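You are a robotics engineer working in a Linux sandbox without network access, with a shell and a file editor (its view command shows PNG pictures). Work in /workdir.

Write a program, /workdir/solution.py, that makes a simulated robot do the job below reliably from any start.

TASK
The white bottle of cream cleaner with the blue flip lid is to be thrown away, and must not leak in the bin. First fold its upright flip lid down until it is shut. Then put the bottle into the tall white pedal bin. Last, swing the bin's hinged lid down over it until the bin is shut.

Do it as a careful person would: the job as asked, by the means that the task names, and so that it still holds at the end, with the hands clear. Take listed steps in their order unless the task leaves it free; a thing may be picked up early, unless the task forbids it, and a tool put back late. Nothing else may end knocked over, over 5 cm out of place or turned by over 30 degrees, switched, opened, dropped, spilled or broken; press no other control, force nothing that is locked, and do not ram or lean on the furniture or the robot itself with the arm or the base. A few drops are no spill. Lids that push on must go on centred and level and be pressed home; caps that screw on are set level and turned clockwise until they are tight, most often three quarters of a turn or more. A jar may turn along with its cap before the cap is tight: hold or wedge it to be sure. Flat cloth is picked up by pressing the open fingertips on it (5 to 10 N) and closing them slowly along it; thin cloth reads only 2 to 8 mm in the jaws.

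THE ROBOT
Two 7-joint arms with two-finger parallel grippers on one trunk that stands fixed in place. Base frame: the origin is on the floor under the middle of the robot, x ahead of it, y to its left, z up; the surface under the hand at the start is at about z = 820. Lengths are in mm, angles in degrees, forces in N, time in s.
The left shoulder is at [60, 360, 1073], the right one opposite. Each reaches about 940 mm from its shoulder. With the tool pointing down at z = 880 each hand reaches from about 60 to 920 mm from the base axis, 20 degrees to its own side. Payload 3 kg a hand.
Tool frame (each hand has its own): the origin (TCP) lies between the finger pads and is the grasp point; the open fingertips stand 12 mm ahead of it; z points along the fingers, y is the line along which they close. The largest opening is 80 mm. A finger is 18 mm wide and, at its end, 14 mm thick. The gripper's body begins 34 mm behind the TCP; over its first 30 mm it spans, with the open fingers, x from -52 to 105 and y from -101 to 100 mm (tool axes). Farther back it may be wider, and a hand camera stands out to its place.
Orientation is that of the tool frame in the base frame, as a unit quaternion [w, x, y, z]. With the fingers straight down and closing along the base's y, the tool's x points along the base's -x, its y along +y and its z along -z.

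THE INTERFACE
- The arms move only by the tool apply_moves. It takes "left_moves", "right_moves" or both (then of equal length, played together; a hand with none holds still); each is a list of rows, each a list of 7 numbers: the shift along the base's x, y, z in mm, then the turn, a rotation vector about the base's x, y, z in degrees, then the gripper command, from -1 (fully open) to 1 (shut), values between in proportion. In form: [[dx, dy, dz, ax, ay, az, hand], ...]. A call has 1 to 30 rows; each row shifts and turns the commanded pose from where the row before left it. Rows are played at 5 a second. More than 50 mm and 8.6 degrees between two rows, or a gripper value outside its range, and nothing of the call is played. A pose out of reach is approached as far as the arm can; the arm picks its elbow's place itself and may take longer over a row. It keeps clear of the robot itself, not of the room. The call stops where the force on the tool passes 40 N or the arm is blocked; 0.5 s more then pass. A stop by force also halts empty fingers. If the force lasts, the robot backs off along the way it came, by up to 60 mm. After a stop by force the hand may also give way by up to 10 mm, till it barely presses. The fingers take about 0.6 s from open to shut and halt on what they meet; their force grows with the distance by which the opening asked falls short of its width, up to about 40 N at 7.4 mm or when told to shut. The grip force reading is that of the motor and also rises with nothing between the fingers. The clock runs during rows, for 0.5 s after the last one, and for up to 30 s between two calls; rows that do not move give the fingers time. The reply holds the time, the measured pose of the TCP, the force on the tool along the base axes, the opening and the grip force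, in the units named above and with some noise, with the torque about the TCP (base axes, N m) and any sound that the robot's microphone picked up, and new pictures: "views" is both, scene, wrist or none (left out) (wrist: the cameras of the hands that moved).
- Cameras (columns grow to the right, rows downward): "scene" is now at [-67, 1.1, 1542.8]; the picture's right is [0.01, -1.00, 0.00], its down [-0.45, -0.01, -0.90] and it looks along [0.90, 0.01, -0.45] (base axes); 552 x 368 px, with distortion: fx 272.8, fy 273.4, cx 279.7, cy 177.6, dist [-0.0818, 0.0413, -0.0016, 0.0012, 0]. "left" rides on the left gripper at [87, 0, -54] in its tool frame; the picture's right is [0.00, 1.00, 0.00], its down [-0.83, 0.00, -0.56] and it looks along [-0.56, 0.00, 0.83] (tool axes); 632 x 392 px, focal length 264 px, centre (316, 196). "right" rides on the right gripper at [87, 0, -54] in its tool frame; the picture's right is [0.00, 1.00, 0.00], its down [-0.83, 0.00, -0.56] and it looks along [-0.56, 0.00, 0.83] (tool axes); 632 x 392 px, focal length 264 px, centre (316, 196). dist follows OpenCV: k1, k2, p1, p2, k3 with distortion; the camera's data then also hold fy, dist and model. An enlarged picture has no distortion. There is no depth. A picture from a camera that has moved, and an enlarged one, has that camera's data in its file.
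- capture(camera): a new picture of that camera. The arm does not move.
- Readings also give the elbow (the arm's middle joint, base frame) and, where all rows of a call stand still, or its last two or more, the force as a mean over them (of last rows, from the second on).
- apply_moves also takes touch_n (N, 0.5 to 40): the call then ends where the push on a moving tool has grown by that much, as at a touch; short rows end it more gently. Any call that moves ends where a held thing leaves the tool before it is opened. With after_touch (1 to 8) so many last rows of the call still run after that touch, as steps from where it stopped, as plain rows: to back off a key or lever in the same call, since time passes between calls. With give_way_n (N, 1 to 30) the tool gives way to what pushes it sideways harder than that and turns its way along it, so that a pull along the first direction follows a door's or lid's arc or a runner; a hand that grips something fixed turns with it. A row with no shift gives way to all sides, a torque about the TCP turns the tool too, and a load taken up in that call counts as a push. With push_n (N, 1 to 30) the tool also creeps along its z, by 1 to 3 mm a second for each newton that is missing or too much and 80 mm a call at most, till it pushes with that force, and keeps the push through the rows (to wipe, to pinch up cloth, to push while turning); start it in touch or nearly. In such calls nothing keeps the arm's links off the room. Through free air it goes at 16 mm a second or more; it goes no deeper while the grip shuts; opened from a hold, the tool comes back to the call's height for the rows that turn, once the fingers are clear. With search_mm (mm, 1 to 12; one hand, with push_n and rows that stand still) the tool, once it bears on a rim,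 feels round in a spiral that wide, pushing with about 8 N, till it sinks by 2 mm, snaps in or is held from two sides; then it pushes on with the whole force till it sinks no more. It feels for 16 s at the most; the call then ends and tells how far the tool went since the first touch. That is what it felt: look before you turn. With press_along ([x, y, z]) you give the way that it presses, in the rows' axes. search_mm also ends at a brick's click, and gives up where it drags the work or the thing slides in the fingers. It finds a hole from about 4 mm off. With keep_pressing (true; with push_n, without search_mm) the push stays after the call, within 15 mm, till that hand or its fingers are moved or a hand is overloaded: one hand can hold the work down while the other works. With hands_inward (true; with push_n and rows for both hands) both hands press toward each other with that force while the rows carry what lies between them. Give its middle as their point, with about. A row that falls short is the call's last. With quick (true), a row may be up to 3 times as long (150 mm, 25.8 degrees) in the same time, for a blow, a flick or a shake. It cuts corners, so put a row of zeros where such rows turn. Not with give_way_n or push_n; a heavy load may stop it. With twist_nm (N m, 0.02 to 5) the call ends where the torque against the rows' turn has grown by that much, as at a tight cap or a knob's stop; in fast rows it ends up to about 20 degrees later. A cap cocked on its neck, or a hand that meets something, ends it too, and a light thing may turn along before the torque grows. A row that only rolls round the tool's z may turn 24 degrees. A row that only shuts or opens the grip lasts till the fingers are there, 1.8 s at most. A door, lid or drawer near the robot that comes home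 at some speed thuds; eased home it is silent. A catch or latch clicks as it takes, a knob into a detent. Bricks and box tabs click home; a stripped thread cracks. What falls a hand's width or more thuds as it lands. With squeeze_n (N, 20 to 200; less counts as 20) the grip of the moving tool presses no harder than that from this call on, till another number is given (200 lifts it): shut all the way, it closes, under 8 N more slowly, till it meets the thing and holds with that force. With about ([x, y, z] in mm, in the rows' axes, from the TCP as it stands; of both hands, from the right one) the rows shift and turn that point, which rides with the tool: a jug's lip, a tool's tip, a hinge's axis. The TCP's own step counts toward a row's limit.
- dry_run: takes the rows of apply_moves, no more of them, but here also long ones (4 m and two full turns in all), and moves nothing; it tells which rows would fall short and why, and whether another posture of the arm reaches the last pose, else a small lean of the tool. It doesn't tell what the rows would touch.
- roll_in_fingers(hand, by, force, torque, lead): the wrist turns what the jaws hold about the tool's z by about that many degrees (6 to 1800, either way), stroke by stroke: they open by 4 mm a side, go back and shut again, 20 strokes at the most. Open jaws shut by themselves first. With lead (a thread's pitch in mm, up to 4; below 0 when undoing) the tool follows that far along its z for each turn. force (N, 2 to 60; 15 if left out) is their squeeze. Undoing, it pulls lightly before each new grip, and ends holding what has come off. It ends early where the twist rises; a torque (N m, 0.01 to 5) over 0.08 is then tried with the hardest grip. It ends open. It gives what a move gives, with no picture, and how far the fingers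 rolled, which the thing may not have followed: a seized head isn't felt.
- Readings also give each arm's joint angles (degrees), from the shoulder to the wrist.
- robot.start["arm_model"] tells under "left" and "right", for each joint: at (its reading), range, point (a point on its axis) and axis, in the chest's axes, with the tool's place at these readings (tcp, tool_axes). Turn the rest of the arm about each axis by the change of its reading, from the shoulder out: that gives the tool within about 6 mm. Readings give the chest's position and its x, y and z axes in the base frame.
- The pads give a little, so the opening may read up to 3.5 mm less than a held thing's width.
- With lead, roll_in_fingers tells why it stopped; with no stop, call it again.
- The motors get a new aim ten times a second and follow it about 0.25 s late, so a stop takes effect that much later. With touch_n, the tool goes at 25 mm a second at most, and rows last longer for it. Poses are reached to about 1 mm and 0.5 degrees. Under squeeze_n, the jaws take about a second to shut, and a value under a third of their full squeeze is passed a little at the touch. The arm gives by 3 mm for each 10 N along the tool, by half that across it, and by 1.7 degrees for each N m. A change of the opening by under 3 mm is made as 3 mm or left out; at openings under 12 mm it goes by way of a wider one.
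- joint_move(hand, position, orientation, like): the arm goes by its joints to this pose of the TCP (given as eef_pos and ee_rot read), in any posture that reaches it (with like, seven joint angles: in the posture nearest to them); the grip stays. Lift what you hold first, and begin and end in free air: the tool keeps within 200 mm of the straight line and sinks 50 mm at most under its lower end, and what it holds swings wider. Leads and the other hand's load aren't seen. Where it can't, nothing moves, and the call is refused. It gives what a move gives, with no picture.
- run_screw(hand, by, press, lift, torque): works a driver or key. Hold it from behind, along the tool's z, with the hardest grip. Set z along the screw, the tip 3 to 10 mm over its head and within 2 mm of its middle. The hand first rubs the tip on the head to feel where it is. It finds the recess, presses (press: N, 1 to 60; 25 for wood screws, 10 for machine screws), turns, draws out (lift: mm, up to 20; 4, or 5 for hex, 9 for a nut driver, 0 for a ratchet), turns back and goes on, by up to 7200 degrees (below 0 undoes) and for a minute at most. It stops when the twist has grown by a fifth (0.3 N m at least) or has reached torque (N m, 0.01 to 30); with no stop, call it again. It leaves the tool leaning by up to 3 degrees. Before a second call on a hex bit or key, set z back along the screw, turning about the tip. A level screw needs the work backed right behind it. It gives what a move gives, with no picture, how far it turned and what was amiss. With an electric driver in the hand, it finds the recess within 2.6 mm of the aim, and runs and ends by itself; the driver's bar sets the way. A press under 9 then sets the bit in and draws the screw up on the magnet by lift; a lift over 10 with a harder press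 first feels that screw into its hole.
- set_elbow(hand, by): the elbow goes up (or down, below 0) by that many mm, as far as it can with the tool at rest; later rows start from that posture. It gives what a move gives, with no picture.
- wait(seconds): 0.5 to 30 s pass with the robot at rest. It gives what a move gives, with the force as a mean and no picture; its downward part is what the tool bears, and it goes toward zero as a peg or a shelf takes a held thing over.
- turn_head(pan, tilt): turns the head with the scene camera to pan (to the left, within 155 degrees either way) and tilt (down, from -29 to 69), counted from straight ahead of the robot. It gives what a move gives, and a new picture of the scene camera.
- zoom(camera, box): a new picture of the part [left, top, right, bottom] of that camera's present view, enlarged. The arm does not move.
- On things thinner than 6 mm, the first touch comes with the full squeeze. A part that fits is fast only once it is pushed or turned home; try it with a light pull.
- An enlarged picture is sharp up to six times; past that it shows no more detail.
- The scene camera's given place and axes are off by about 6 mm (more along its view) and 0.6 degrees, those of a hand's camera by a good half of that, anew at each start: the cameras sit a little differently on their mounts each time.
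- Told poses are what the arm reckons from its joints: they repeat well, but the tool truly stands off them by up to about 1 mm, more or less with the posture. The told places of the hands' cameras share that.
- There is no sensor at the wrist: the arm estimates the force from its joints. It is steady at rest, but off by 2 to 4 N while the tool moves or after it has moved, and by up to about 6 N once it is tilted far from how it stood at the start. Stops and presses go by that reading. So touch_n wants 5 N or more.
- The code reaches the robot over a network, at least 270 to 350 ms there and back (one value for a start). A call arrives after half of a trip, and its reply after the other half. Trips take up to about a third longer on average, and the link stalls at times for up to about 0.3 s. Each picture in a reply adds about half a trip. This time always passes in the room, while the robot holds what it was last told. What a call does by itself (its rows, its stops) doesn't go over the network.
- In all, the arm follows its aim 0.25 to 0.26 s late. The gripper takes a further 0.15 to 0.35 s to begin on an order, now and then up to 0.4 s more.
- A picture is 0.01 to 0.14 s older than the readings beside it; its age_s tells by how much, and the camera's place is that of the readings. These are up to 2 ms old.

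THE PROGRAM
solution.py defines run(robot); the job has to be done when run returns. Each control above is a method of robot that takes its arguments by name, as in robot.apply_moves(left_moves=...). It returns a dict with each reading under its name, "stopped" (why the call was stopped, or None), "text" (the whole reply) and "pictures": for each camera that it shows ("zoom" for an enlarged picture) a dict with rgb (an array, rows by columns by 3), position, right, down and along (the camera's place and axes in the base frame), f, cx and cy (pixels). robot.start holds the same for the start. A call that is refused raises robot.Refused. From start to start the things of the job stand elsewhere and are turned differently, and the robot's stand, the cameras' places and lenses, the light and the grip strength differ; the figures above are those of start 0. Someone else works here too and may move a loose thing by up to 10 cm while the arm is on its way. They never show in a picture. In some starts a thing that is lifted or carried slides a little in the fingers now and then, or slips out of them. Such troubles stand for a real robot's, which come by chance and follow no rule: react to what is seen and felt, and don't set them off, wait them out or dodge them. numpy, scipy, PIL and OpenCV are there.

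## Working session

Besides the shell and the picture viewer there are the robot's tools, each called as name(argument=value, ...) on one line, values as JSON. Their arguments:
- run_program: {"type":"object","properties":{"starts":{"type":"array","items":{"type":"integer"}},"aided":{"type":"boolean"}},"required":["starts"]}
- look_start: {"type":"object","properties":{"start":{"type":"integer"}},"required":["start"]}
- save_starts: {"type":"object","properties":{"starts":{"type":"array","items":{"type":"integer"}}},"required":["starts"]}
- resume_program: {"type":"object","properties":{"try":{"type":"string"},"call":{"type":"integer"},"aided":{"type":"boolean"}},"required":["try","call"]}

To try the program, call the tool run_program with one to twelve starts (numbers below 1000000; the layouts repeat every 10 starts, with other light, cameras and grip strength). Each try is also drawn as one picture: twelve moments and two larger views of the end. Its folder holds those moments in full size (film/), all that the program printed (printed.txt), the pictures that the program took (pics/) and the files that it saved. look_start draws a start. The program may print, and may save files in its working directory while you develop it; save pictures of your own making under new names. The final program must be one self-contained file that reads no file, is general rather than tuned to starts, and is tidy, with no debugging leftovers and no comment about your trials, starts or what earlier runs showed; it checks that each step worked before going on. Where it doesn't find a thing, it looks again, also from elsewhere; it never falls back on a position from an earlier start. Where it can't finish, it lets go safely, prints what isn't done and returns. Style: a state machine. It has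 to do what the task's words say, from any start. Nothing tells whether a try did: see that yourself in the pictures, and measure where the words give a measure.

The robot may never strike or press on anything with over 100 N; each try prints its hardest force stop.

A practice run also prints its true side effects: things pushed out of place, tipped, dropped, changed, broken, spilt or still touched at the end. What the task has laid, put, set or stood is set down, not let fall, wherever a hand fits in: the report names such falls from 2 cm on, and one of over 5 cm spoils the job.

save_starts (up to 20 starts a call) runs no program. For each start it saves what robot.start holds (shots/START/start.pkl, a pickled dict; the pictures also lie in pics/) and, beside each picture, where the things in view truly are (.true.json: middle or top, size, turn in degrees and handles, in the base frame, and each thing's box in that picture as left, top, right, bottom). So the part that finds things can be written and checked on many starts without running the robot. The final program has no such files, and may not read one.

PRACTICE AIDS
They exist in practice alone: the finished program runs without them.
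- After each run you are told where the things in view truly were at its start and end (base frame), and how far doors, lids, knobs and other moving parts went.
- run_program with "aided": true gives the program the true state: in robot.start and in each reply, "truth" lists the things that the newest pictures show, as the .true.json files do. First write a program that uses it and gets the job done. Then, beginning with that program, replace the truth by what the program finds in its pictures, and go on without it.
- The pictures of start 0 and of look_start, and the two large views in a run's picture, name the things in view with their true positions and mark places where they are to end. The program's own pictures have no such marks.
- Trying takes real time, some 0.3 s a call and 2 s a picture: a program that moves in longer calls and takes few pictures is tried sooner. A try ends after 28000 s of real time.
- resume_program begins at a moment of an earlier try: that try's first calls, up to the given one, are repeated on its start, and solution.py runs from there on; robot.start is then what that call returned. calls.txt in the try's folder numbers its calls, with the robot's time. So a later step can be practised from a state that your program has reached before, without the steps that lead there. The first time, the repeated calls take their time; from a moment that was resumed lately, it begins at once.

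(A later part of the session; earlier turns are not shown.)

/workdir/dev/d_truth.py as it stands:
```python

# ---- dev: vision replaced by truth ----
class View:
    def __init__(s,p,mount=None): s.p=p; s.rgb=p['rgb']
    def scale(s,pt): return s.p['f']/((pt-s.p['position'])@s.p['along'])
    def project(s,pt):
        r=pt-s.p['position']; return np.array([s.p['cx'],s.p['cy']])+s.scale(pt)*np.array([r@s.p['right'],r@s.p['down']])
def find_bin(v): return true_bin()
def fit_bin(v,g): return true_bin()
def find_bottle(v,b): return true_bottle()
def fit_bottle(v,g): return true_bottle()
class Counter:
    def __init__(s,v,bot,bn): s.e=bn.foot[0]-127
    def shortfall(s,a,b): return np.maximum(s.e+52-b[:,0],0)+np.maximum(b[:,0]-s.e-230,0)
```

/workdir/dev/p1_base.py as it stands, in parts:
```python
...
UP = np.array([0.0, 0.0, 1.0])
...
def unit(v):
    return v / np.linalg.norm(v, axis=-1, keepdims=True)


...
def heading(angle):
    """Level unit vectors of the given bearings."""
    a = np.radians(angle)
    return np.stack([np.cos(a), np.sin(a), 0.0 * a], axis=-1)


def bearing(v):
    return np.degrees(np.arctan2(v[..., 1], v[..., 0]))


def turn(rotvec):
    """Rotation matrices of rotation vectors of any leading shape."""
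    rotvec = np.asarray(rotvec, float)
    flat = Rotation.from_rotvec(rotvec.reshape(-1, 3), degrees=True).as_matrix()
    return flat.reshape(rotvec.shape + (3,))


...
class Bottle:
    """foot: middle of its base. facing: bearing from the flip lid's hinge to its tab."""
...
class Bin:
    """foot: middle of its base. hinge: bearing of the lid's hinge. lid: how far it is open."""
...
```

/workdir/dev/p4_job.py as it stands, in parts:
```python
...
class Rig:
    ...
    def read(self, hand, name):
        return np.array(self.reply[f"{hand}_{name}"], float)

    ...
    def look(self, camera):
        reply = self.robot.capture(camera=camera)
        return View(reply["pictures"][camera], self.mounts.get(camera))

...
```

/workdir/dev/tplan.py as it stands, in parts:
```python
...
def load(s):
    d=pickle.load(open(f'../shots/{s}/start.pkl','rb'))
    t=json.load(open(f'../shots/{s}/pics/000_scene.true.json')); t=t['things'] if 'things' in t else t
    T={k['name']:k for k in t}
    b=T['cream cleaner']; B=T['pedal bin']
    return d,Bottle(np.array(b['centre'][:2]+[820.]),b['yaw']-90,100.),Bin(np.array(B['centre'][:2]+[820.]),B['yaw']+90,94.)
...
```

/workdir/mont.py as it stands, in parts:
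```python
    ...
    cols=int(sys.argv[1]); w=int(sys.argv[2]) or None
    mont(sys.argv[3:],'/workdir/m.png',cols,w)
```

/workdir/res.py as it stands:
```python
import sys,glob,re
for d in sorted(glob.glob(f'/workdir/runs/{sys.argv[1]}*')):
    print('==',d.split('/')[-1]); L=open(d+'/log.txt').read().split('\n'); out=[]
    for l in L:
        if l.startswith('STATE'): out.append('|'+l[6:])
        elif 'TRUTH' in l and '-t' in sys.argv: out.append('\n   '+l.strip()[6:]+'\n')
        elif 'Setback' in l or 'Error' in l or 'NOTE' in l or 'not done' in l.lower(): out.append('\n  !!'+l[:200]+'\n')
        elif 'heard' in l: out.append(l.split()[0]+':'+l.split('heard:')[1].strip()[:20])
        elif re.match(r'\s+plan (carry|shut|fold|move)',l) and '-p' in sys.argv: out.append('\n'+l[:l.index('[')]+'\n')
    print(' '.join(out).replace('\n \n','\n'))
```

resume_program(try="014_start6", call=24, aided=true)

```text
start 6: the program ran to its end; ended at 117 s after 35 calls; force stops 0; side effects: cream cleaner is still touched; picture: runs/016_start6/film.png
truly, at the start (base frame, mm): cream cleaner flip lid middle [717.0, -219.0, 1046.0], turned to 100.0 degrees (shut 0.0, open 150.0); cream cleaner middle [696.0, -202.0, 923.0], turned -129.0 degrees; pedal bin middle [680.0, 86.0, 992.0], turned -11.0 degrees; pedal bin lid middle [707.0, 231.0, 1294.0], turned to 94.0 degrees (shut 0.0, open 94.0)
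truly, at the end (base frame, mm): cream cleaner flip lid middle [698.0, -211.0, 1030.0], turned to -0.0 degrees (shut 0.0, open 150.0); cream cleaner middle [698.0, -211.0, 923.0], turned -130.0 degrees; pedal bin middle [680.0, 86.0, 992.0], turned -11.0 degrees; pedal bin lid middle [707.0, 231.0, 1294.0], turned to 94.0 degrees (shut 0.0, open 94.0); pedal middle [653.0, -61.0, 859.0], turned to -0.0 degrees (shut 0.0, open 6.0); tumbler middle [900.0, -220.0, 866.0], turned -90.0 degrees; kitchen scale tare button middle [874.0, -105.0, 839.0], slid to -0.0 (shut 0.0, open 2.0); cereal bowl middle [930.0, -350.0, 854.0], turned -90.0 degrees; kitchen scale middle [960.0, -50.0, 829.0], turned -90.0 degrees; top drawer of the left unit middle [890.0, -400.0, 700.0], slid to 0.0 (shut 0.0, open 635.0); saucepan lid middle [932.0, -550.0, 935.0], turned 0.0 degrees
truly, parts that move: cream cleaner flip lid turns from 0 (shut) to 150 (open) degrees: 100 at the start, -0 to 100 on the way, -0 at the end; pedal bin lid turns from 0 (shut) to 94 (open) degrees: 94 at the start, 94 to 94 on the way, 94 at the end; pedal turns from 0 (shut) to 6 (open) degrees: -0 at the start, -0 to -0 on the way, -0 at the end; top drawer of the left unit slides from 0 (shut) to 635 (open) mm: 0 at the start, 0 to 0 on the way, 0 at the end; kitchen scale tare button slides from 0 (shut) to 2 (open) mm: -0 at the start, -0 to -0 on the way, -0 at the end
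```

```bash
cd /workdir; for r in 015_start4 016_start6; do echo $r; grep -v ' grip ' runs/$r/log.txt | sed 's/ q \[[^]]*\]//; s/err \[[^]]*\]//' | cut -c1-200; done
```

```text
015_start4
[85.2] up 10 left p [ 632.2 -140.9 1110.3]  F [-0.5, 0.6, -6.8] w 39.4 42.5 |  []
[87.0] down left p [ 632.2 -140.9 1035.4]  F [-2.1, 4.5, 29.7] w 39.4 43.0 |  []
[92.1] up 48 left p [ 631.8 -140.3 1088.1]  F [1.1, 1.0, -6.1] w 39.4 41.7 |  []
[93.8] down left p [ 631.3 -142.1 1035.6]  F [-0.6, -0.4, -3.9] w 39.6 42.0 | stopped in row 4 (left hand): the force on the tool passed its limit a ['stops so far: 1, the hardest at 40 N']
[99.8] up 10 left p [ 632.2 -140.1 1110.6]  F [-0.7, 0.3, -6.1] w 39.4 43.2 |  ['stops so far: 1, the hardest at 40 N']
[101.5] down left p [ 632.8 -141.5 1035.1]  F [0.9, 1.4, 28.4] w 39.6 43.1 |  ['stops so far: 1, the hardest at 40 N']
[106.9] up 48 left p [ 631.3 -140.  1090.3]  F [-1.4, 0.2, 1.2] w 0.0 33.1 | stopped in row 2 (left hand): the held thing left the tool; the comman ['stops so far: 1, the hardest at 40 N']
    truth cream cleaner {'centre': [624.0, -141.0, 923.0], 'yaw': 129.0, 'tilt': 0, 'foot_top_z': [820.0, 1025.0]}
    truth cream cleaner flip lid {'centre': [624.0, -141.0, 1030.0], 'now': -0.0}
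[110.7]  left p [ 624.8 -140.6 1014.8]  F [-0.1, 0.8, -0.1] w 79.6 0.0 |  ['stops so far: 1, the hardest at 40 N']
[113.6] up 48 left p [ 623.9 -139.9 1108.7]  F [-0.8, 0.9, -5.7] w 39.4 43.4 |  ['stops so far: 1, the hardest at 40 N']
[115.4] down left p [ 624.8 -141.5 1016.4]  F [0.2, 0.0, -5.5] w 39.4 42.8 |  ['stops so far: 1, the hardest at 40 N']
[120.7] up 48 left p [ 623.6 -140.7 1111.6]  F [-0.9, 0.0, -6.6] w 39.4 43.2 |  ['stops so far: 1, the hardest at 40 N']
[122.5] down left p [ 623.7 -141.2 1015.8]  F [-0.9, 0.4, -1.1] w 39.4 43.1 |  ['stops so far: 1, the hardest at 40 N']
[128.6] up 48 left p [ 624.6 -141.5 1109.5]  F [-0.3, -0.1, -6.3] w 39.4 41.7 |  ['stops so far: 1, the hardest at 40 N']
[130.4] down left p [ 624.  -141.1 1014.7]  F [-0.1, 0.3, -1.9] w 39.4 42.5 |  ['stops so far: 1, the hardest at 40 N']
[135.3] up 48 left p [ 624.2 -141.3 1110.1]  F [-0.6, -0.4, -4.8] w 39.4 43.5 |  ['stops so far: 1, the hardest at 40 N']
[137.1] down left p [ 624.3 -141.  1015.1]  F [-0.9, -0.3, -5.6] w 39.4 42.6 |  ['stops so far: 1, the hardest at 40 N']
016_start6
[57.7] up 10 right p [ 696.1 -201.9 1084.1]  F [0.3, -0.2, -1.3] w 0.0 15.8 | stopped in row 8 (right hand): the held thing left the tool; the comma []
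    truth cream cleaner {'centre': [696.0, -203.0, 923.0], 'yaw': -130.0, 'tilt': 0, 'foot_top_z': [820.0, 1025.0]}
    truth cream cleaner flip lid {'centre': [696.0, -203.0, 1030.0], 'now': -0.0}
[61.5]  right p [ 696.7 -203.4 1016. ]  F [0.5, 0.2, 0.6] w 79.9 0.0 |  []
[64.7] up 48 right p [ 696.2 -203.  1111.8]  F [0.1, 0.3, -7.4] w 39.2 20.7 |  []
[66.5] down right p [ 696.  -203.4 1016. ]  F [0.0, 0.5, -3.8] w 38.9 20.8 |  []
[73.8] up 10 right p [ 695.4 -203.3 1111.4]  F [0.8, -0.4, -7.8] w 39.2 20.8 |  []
[75.7] down right p [ 696.3 -202.2 1016.9]  F [-0.4, 0.0, 1.0] w 0.0 17.3 | stopped in row 5 (right hand): the held thing left the tool; the comma []
[80.6] up 48 right p [ 696.2 -203.4 1111.6]  F [-0.3, -0.7, -0.2] w 0.0 16.3 | stopped in row 2 (right hand): the held thing left the tool; the comma []
    truth cream cleaner {'centre': [695.0, -207.0, 923.0], 'yaw': -130.0, 'tilt': 0, 'foot_top_z': [820.0, 1025.0]}
    truth cream cleaner flip lid {'centre': [694.0, -207.0, 1030.0], 'now': -0.0}
[84.9]  right p [ 694.6 -206.6 1015.8]  F [0.4, -0.7, 1.0] w 79.9 0.1 |  []
[89.1] up 48 right p [ 696.  -206.7 1112.4]  F [0.5, -0.9, -8.2] w 39.2 21.2 |  []
[91.7] down right p [ 694.3 -206.8 1016. ]  F [-0.1, -0.9, -3.0] w 39.2 20.9 |  []
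[97.2] up 48 right p [ 694.2 -206.5 1111.2]  F [0.1, -0.6, -7.6] w 39.2 21.4 |  []
[99.2] down right p [ 695.8 -207.3 1015.6]  F [1.3, -0.4, -6.5] w 39.2 20.9 |  []
[104.5] up 48 right p [ 694.8 -207.8 1110.8]  F [1.0, -0.5, -6.5] w 39.2 21.2 |  []
[106.3] down right p [ 696.6 -206.8 1048.6]  F [0.1, 0.1, 0.4] w 0.0 16.2 | stopped in row 4 (right hand): the held thing left the tool; the comma []
[111.4] up 48 right p [ 694.4 -207.2 1111.2]  F [0.2, 0.4, -0.7] w 0.0 16.4 |  []
    truth cream cleaner {'centre': [698.0, -211.0, 923.0], 'yaw': -130.0, 'tilt': 0, 'foot_top_z': [820.0, 1025.0]}
    truth cream cleaner flip lid {'centre': [698.0, -211.0, 1030.0], 'now': -0.0}
[115.5]  right p [ 698.2 -210.7 1015.3]  F [-0.3, -0.3, 1.0] w 79.9 0.1 |  []
```

```bash
cd /workdir; head -14 runs/015_start4/log.txt | sed 's/err \[[^]]*\]//' | cut -c1-170; head -14 runs/016_start6/log.txt | sed 's/err \[[^]]*\]//' | cut -c1-170
```

```text
[85.2] up 10 left p [ 632.2 -140.9 1110.3]  F [-0.5, 0.6, -6.8] w 39.4 42.5 q [18, 48, 47, 53, -39, 87, 58] |  []
[87.0] down left p [ 632.2 -140.9 1035.4]  F [-2.1, 4.5, 29.7] w 39.4 43.0 q [14, 49, 48, 66, -41, 76, 62] |  []
[88.8] grip left p [ 633.  -141.  1035.1] err None F [-1.1, 0.1, 1.7] w 79.4 0.0 q [14, 49, 48, 66, -41, 76, 62] |  []
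[90.9] grip left p [ 633.  -140.6 1034.9] err None F [-1.6, 0.8, 1.6] w 39.4 41.6 q [14, 49, 48, 66, -41, 76, 62] |  []
[92.1] up 48 left p [ 631.8 -140.3 1088.1]  F [1.1, 1.0, -6.1] w 39.4 41.7 q [17, 48, 48, 57, -39, 84, 58] |  []
[93.8] down left p [ 631.3 -142.1 1035.6]  F [-0.6, -0.4, -3.9] w 39.6 42.0 q [14, 48, 47, 65, -39, 76, 61] | stopped in row 4 (left hand): the force on the tool passed i
[95.1] grip left p [ 631.2 -142.1 1035.7] err None F [0.3, -0.1, 1.4] w 79.6 0.0 q [14, 48, 47, 65, -39, 76, 61] |  ['stops so far: 1, the hardest at 40 N']
[97.2] grip left p [ 631.2 -142.  1035.5] err None F [0.3, 0.1, 1.3] w 39.4 42.7 q [14, 48, 47, 65, -39, 76, 61] |  ['stops so far: 1, the hardest at 40 N']
[99.8] up 10 left p [ 632.2 -140.1 1110.6]  F [-0.7, 0.3, -6.1] w 39.4 43.2 q [19, 48, 46, 53, -38, 87, 57] |  ['stops so far: 1, the hardest at 40 N']
[101.5] down left p [ 632.8 -141.5 1035.1]  F [0.9, 1.4, 28.4] w 39.6 43.1 q [14, 48, 47, 66, -40, 75, 61] |  ['stops so far: 1, the hardest at 40 N']
[103.9] grip left p [ 633.1 -141.4 1035.4] err None F [-0.8, 0.6, 1.3] w 79.4 0.1 q [14, 48, 46, 66, -39, 75, 61] |  ['stops so far: 1, the hardest at 40 N']
[105.5] grip left p [ 633.  -141.5 1035.1] err None F [-0.7, 0.7, 1.4] w 39.4 43.1 q [14, 48, 46, 66, -39, 75, 61] |  ['stops so far: 1, the hardest at 40 N']
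[106.9] up 48 left p [ 631.3 -140.  1090.3]  F [-1.4, 0.2, 1.2] w 0.0 33.1 q [17, 47, 46, 58, -37, 83, 58] | stopped in row 2 (left hand): the held thing left the tool; t
[108.7] grip left p [ 631.4 -140.  1090.1] err None F [-0.9, 0.3, 1.5] w 79.6 0.1 q [17, 47, 46, 58, -37, 83, 58] |  ['stops so far: 1, the hardest at 40 N']
[57.7] up 10 right p [ 696.1 -201.9 1084.1]  F [0.3, -0.2, -1.3] w 0.0 15.8 q [5, 15, 11, 99, -11, 60, 52] | stopped in row 8 (right hand): the held thing left the tool; 
[59.3] grip right p [ 696.1 -201.9 1084.3] err None F [0.6, -0.1, -1.3] w 79.9 0.0 q [5, 15, 11, 99, -11, 60, 52] |  []
    truth cream cleaner {'centre': [696.0, -203.0, 923.0], 'yaw': -130.0, 'tilt': 0, 'foot_top_z': [820.0, 1025.0]}
    truth cream cleaner flip lid {'centre': [696.0, -203.0, 1030.0], 'now': -0.0}
[61.5]  right p [ 696.7 -203.4 1016. ]  F [0.5, 0.2, 0.6] w 79.9 0.0 q [6, 18, 10, 104, -13, 52, 53] |  []
[63.1] grip right p [ 696.7 -203.4 1015.8] err None F [1.4, 0.4, 0.8] w 39.2 20.9 q [6, 18, 10, 104, -13, 52, 54] |  []
[64.7] up 48 right p [ 696.2 -203.  1111.8]  F [0.1, 0.3, -7.4] w 39.2 20.7 q [6, 14, 11, 96, -10, 64, 51] |  []
[66.5] down right p [ 696.  -203.4 1016. ]  F [0.0, 0.5, -3.8] w 38.9 20.8 q [6, 18, 10, 105, -12, 51, 53] |  []
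[68.9] grip right p [ 696.  -202.9 1016.1] err None F [0.0, -0.8, -0.1] w 79.9 0.1 q [6, 18, 10, 105, -12, 51, 53] |  []
[71.0] grip right p [ 696.  -202.8 1016. ] err None F [0.4, -0.2, 0.0] w 39.2 21.0 q [6, 18, 10, 105, -12, 51, 53] |  []
[73.8] up 10 right p [ 695.4 -203.3 1111.4]  F [0.8, -0.4, -7.8] w 39.2 20.8 q [6, 14, 10, 97, -10, 64, 51] |  []
[75.7] down right p [ 696.3 -202.2 1016.9]  F [-0.4, 0.0, 1.0] w 0.0 17.3 q [7, 18, 10, 104, -12, 52, 53] | stopped in row 5 (right hand): the held thing left the tool; t
[77.3] grip right p [ 696.2 -202.3 1016.6] err None F [-0.6, -0.6, 0.7] w 79.7 0.1 q [7, 18, 10, 104, -12, 52, 53] |  []
[79.2] grip right p [ 696.3 -202.1 1016.6] err None F [-0.5, 0.1, 0.1] w 39.2 20.5 q [7, 18, 10, 104, -12, 52, 53] |  []
```

```bash
cd /workdir/dev
cat > vlib.py <<'E'
import sys,time,pickle,json,glob,builtins
exec(open('/workdir/dev/p1_base.py').read())
import os
if os.path.exists('/workdir/dev/p2_vision.py'): exec(open('/workdir/dev/p2_vision.py').read())
np.set_printoptions(precision=1,suppress=True,linewidth=190)
def tbin(T):
    B=T['pedal bin']; L=T['pedal bin lid']
    return Bin(np.array(B['centre'][:2]+[820.]),float(bearing(np.cross(L['axis'],UP))),L['now'])
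def tbot(T):
    b=T['cream cleaner']; f=T['cream cleaner flip lid']
    return Bottle(np.array(b['centre'][:2]+[b['foot_top_z'][0]]),float(bearing(np.cross(UP,f['axis']))),f['now'])
def shots(pattern='01[34]',**k):
    out=[]
    for f in sorted(glob.glob(f'/workdir/runs/{pattern}*/shots.pkl')):
        for s in pickle.load(open(f,'rb')):
            s['run']=f.split('/')[-2]
            if all((s[a] in b) if isinstance(b,(tuple,list)) else s[a]==b for a,b in k.items()): out.append(s)
    return out
def starts():
    out=[]
    for s in sorted(int(d) for d in os.listdir('/workdir/shots')):
        d=pickle.load(open(f'/workdir/shots/{s}/start.pkl','rb'))
        T={t['name']:t for t in json.load(open(f'/workdir/shots/{s}/pics/000_scene.true.json'))['things']}
        out.append(dict(pic=d['pictures']['scene'],truth=T,run=f's{s}',call=0,state='start',zoom=False,cam='scene'))
    return out
def sheet(ims,cols,w=None,names=None):
    ims=[np.ascontiguousarray(i if i.ndim==3 else np.dstack([i]*3)).astype('u1') for i in ims]
    if w: ims=[cv2.resize(i,(w,int(i.shape[0]*w/i.shape[1])),interpolation=cv2.INTER_AREA if w<i.shape[1] else cv2.INTER_CUBIC) for i in ims]
    H=max(i.shape[0] for i in ims); W=max(i.shape[1] for i in ims); M=np.zeros((H*((len(ims)+cols-1)//cols),W*cols,3),'u1')
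    for k,i in enumerate(ims):
        if names: cv2.putText(i,str(names[k]),(3,12),0,.42,(255,255,0))
        M[k//cols*H:k//cols*H+i.shape[0],k%cols*W:k%cols*W+i.shape[1]]=i
    cv2.imwrite('/workdir/m.png',M[...,::-1])
def nm(s): return f"{s['run']}#{s['call']}"
E
python3 - <<'E'
exec(open('vlib.py').read())
S=shots(state='measure_bin')
S=[S[i] for i in (0,1,4,5,8,9,12,14,15)]
sheet([s['pic']['rgb'] for s in S],3,names=[nm(s) for s in S])
E
```

```text
(no output)
```

View /workdir/m.png

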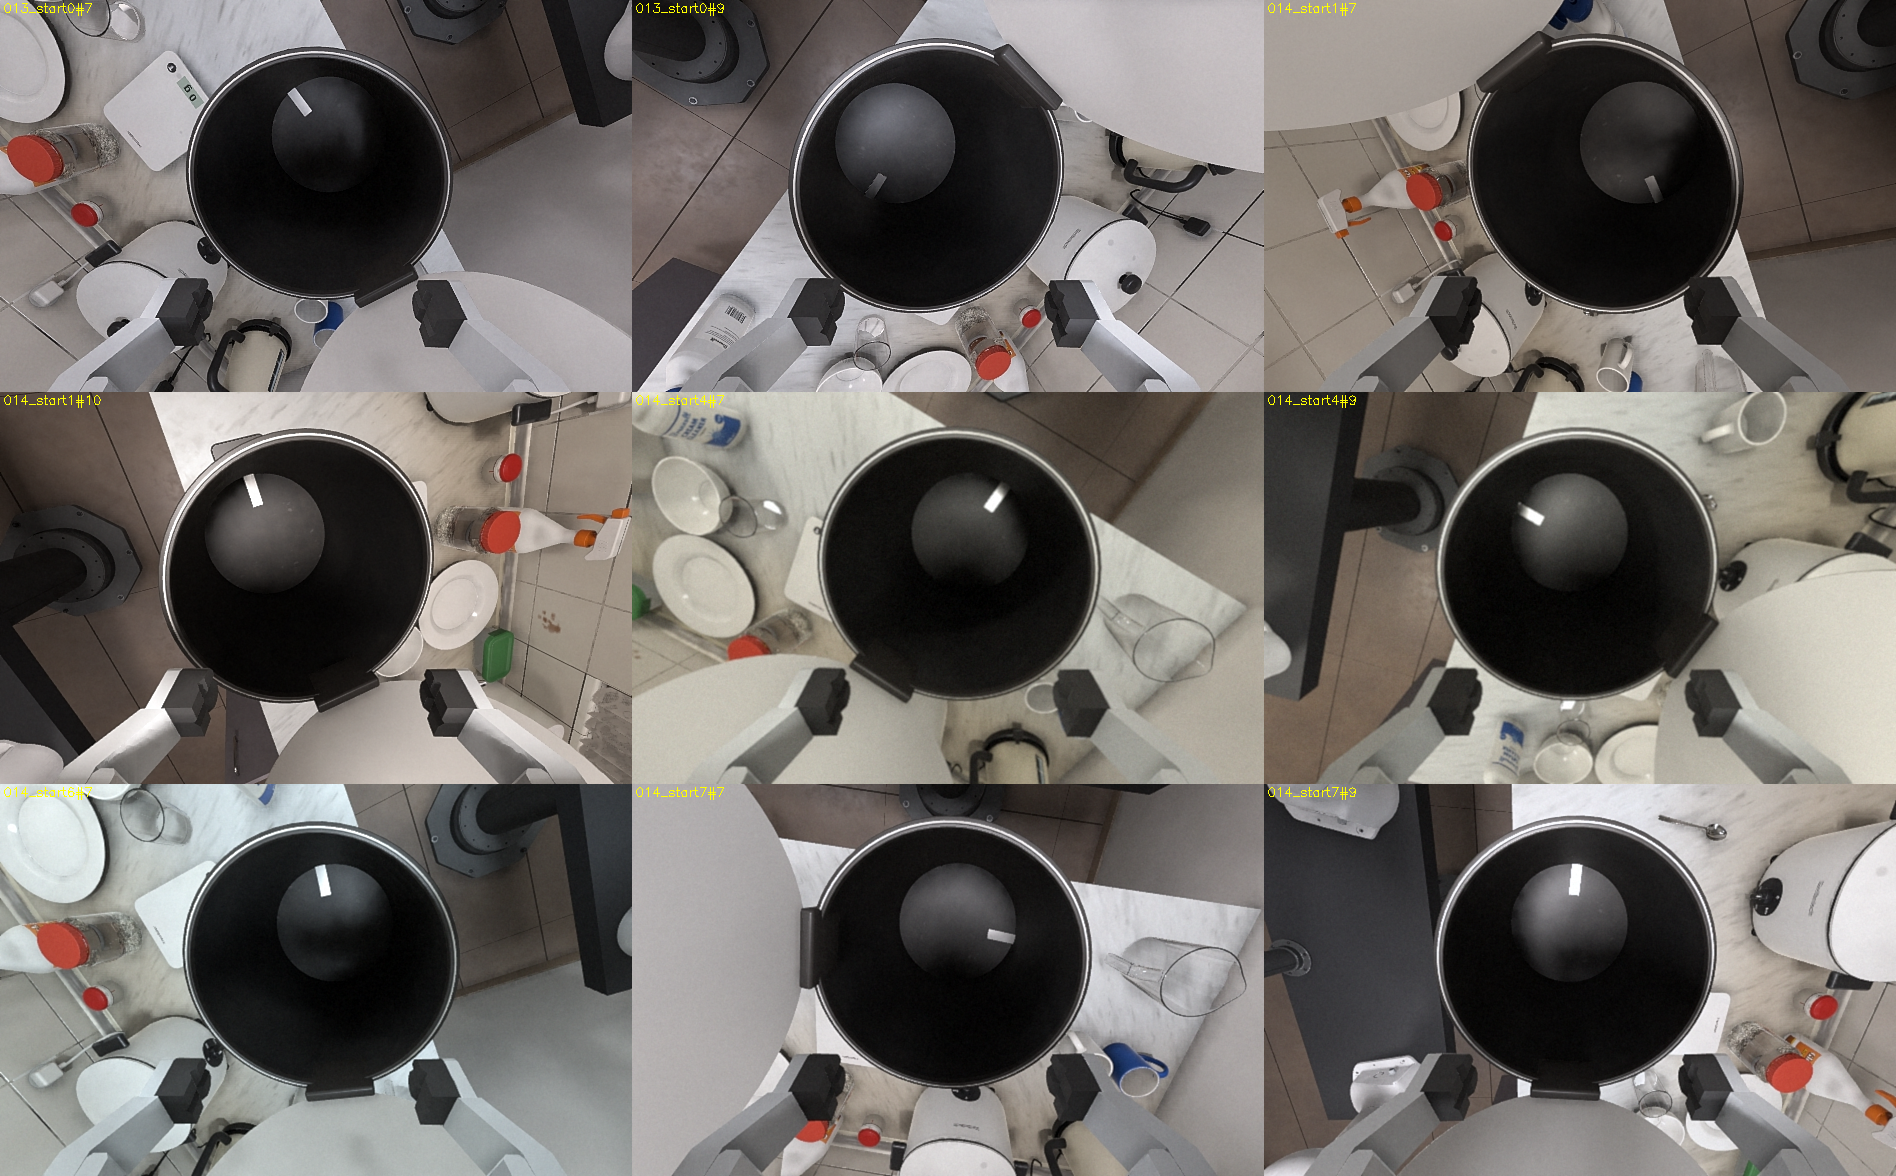

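```bash
cd /workdir/dev; cat > p2_vision.py <<'E'

# ======================================================================================
# Vision
# ======================================================================================


class View:
    """A picture and its camera. mount corrects the camera: a shift and a turn in its own axes."""

    def __init__(self, picture, mount=None):
        self.picture, self.rgb = picture, np.asarray(picture["rgb"])
        self.told = np.array([picture[axis] for axis in ("right", "down", "along")], float).T
        self.focus = np.array([picture["f"], picture.get("fy") or picture["f"]], float)
        self.middle = np.array([picture["cx"], picture["cy"]], float)
        self.lens = np.array(picture["dist"] if picture.get("dist") is not None else np.zeros(5), float)
        self.grey = cv2.cvtColor(self.rgb, cv2.COLOR_RGB2GRAY).astype(np.float32)
        self.remount(np.zeros(6) if mount is None else mount)

    def remount(self, mount):
        self.position = np.array(self.picture["position"], float) + self.told @ mount[:3]
        self.axes = self.told @ turn(mount[3:])

    def scale(self, points):
        """Pixels per mm at the points."""
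        return self.focus[0] / np.maximum((points - self.position) @ self.axes[:, 2], 1.0)

    def project(self, points):
        local = (points - self.position) @ self.axes
        x, y = np.moveaxis(np.clip(local[..., :2] / np.maximum(local[..., 2:], 1.0), -3.0, 3.0), -1, 0)
        k1, k2, p1, p2, _ = self.lens
        r2 = x * x + y * y
        gain = 1.0 + k1 * r2 + k2 * r2 * r2
        bent = [x * gain + 2 * p1 * x * y + p2 * (r2 + 2 * x * x),
                y * gain + 2 * p2 * x * y + p1 * (r2 + 2 * y * y)]
        return np.stack(bent, axis=-1) * self.focus + self.middle

    def rays(self, pixels):
        pixels = np.asarray(pixels, float)
        flat = cv2.undistortPoints(((pixels - self.middle) / self.focus).reshape(-1, 1, 2), np.eye(3), self.lens)
        return unit(np.column_stack([flat[:, 0], np.ones(len(flat))]) @ self.axes.T).reshape(pixels.shape[:-1] + (3,))

    def on_level(self, pixels, z):
        """Where the pixels' rays meet a level plane."""
        rays = self.rays(pixels)
        return self.position + rays * (z - self.position[2]) / np.minimum(rays[..., 2:], -1e-3)

    def sample(self, points, image=None):
        """An image's values where the points appear, NaN outside the picture."""
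        pixels = np.moveaxis(self.project(points) - 0.5, -1, 0)[::-1]
        return ndimage.map_coordinates(self.grey if image is None else image, pixels, order=1, cval=np.nan)

E
python3 - <<'E'
exec(open('vlib.py').read())
S=shots(state='measure_bin')[::2]+shots(state='find_bin',call=4)[::2]
ims=[]
for s in S:
    v=View(s['pic']); b=tbin(s['truth'])
    a=np.arange(-180,180,.25)+b.hinge; r=np.arange(100,150,.5)
    P=b.foot+BIN_RIM*UP+r[:,None,None]*heading(a)[None]
    im=np.nan_to_num(v.sample(P)); im=255*(im/255)**.6; im=np.dstack([im]*3); im[42,::12]=(255,0,0); im[::4,720]=(255,0,0); ims.append(im)
sheet(ims,1,names=[nm(s) for s in S])
E
```

```text
(no output)
```

View /workdir/m.png

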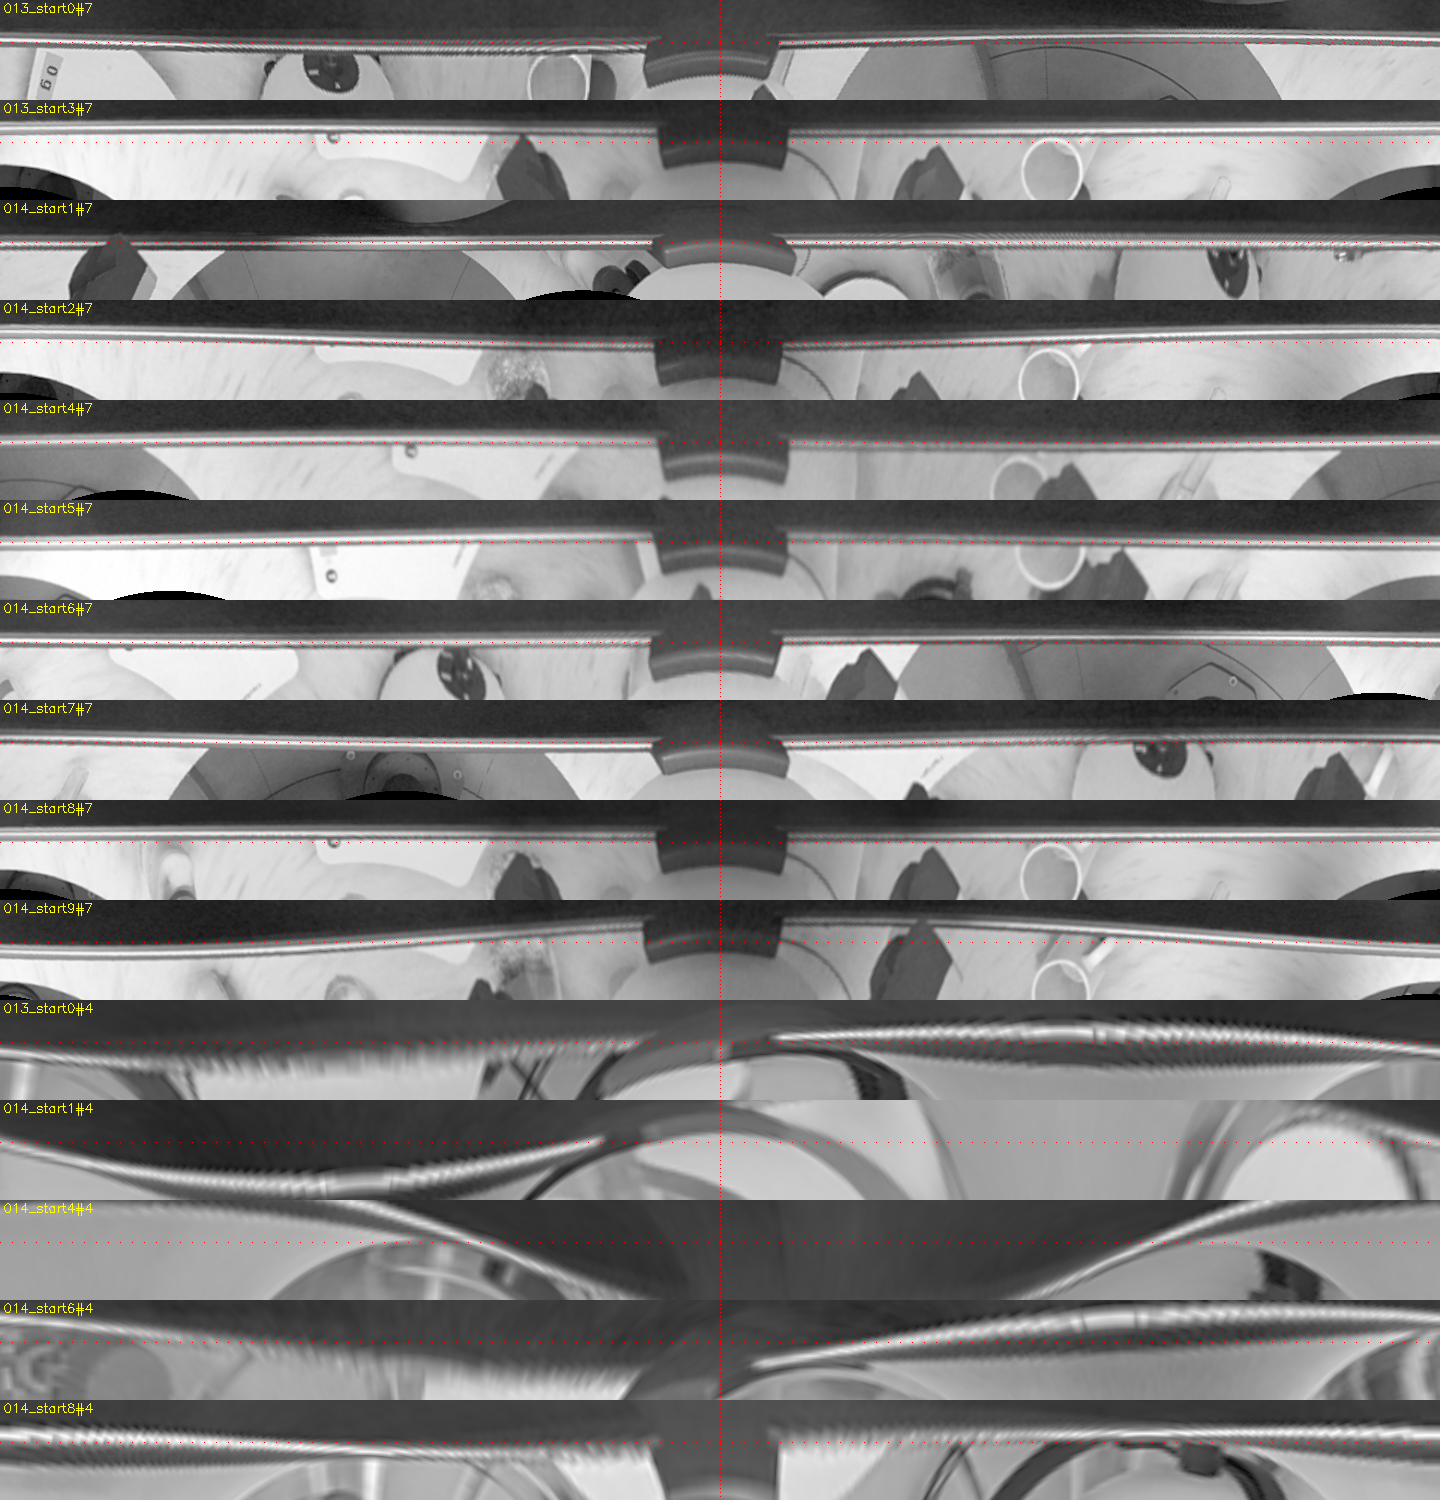

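```bash
cd /workdir/dev; python3 - <<'E'
exec(open('vlib.py').read())
S=[s for s in shots(state=('fold_flip_lid','put_in_bin','find_bin')) if (s['cam']!='scene' or s['call']==5)]
ims=[];N=[]
for s in S:
    v=View(s['pic']); b=tbot(s['truth']); c=b.foot+205*UP; u,w=v.project(c); k=v.scale(c)*70
    if s['run'][-1] not in '014679': continue
    M=np.array([[100/k,0,100-u*100/k],[0,100/k,100-w*100/k]]); ims.append(cv2.warpAffine(v.rgb,M,(200,200),flags=cv2.INTER_CUBIC)); N.append(nm(s)[4:])
sheet(ims,9,names=N)
E
```

```text
(no output)
```

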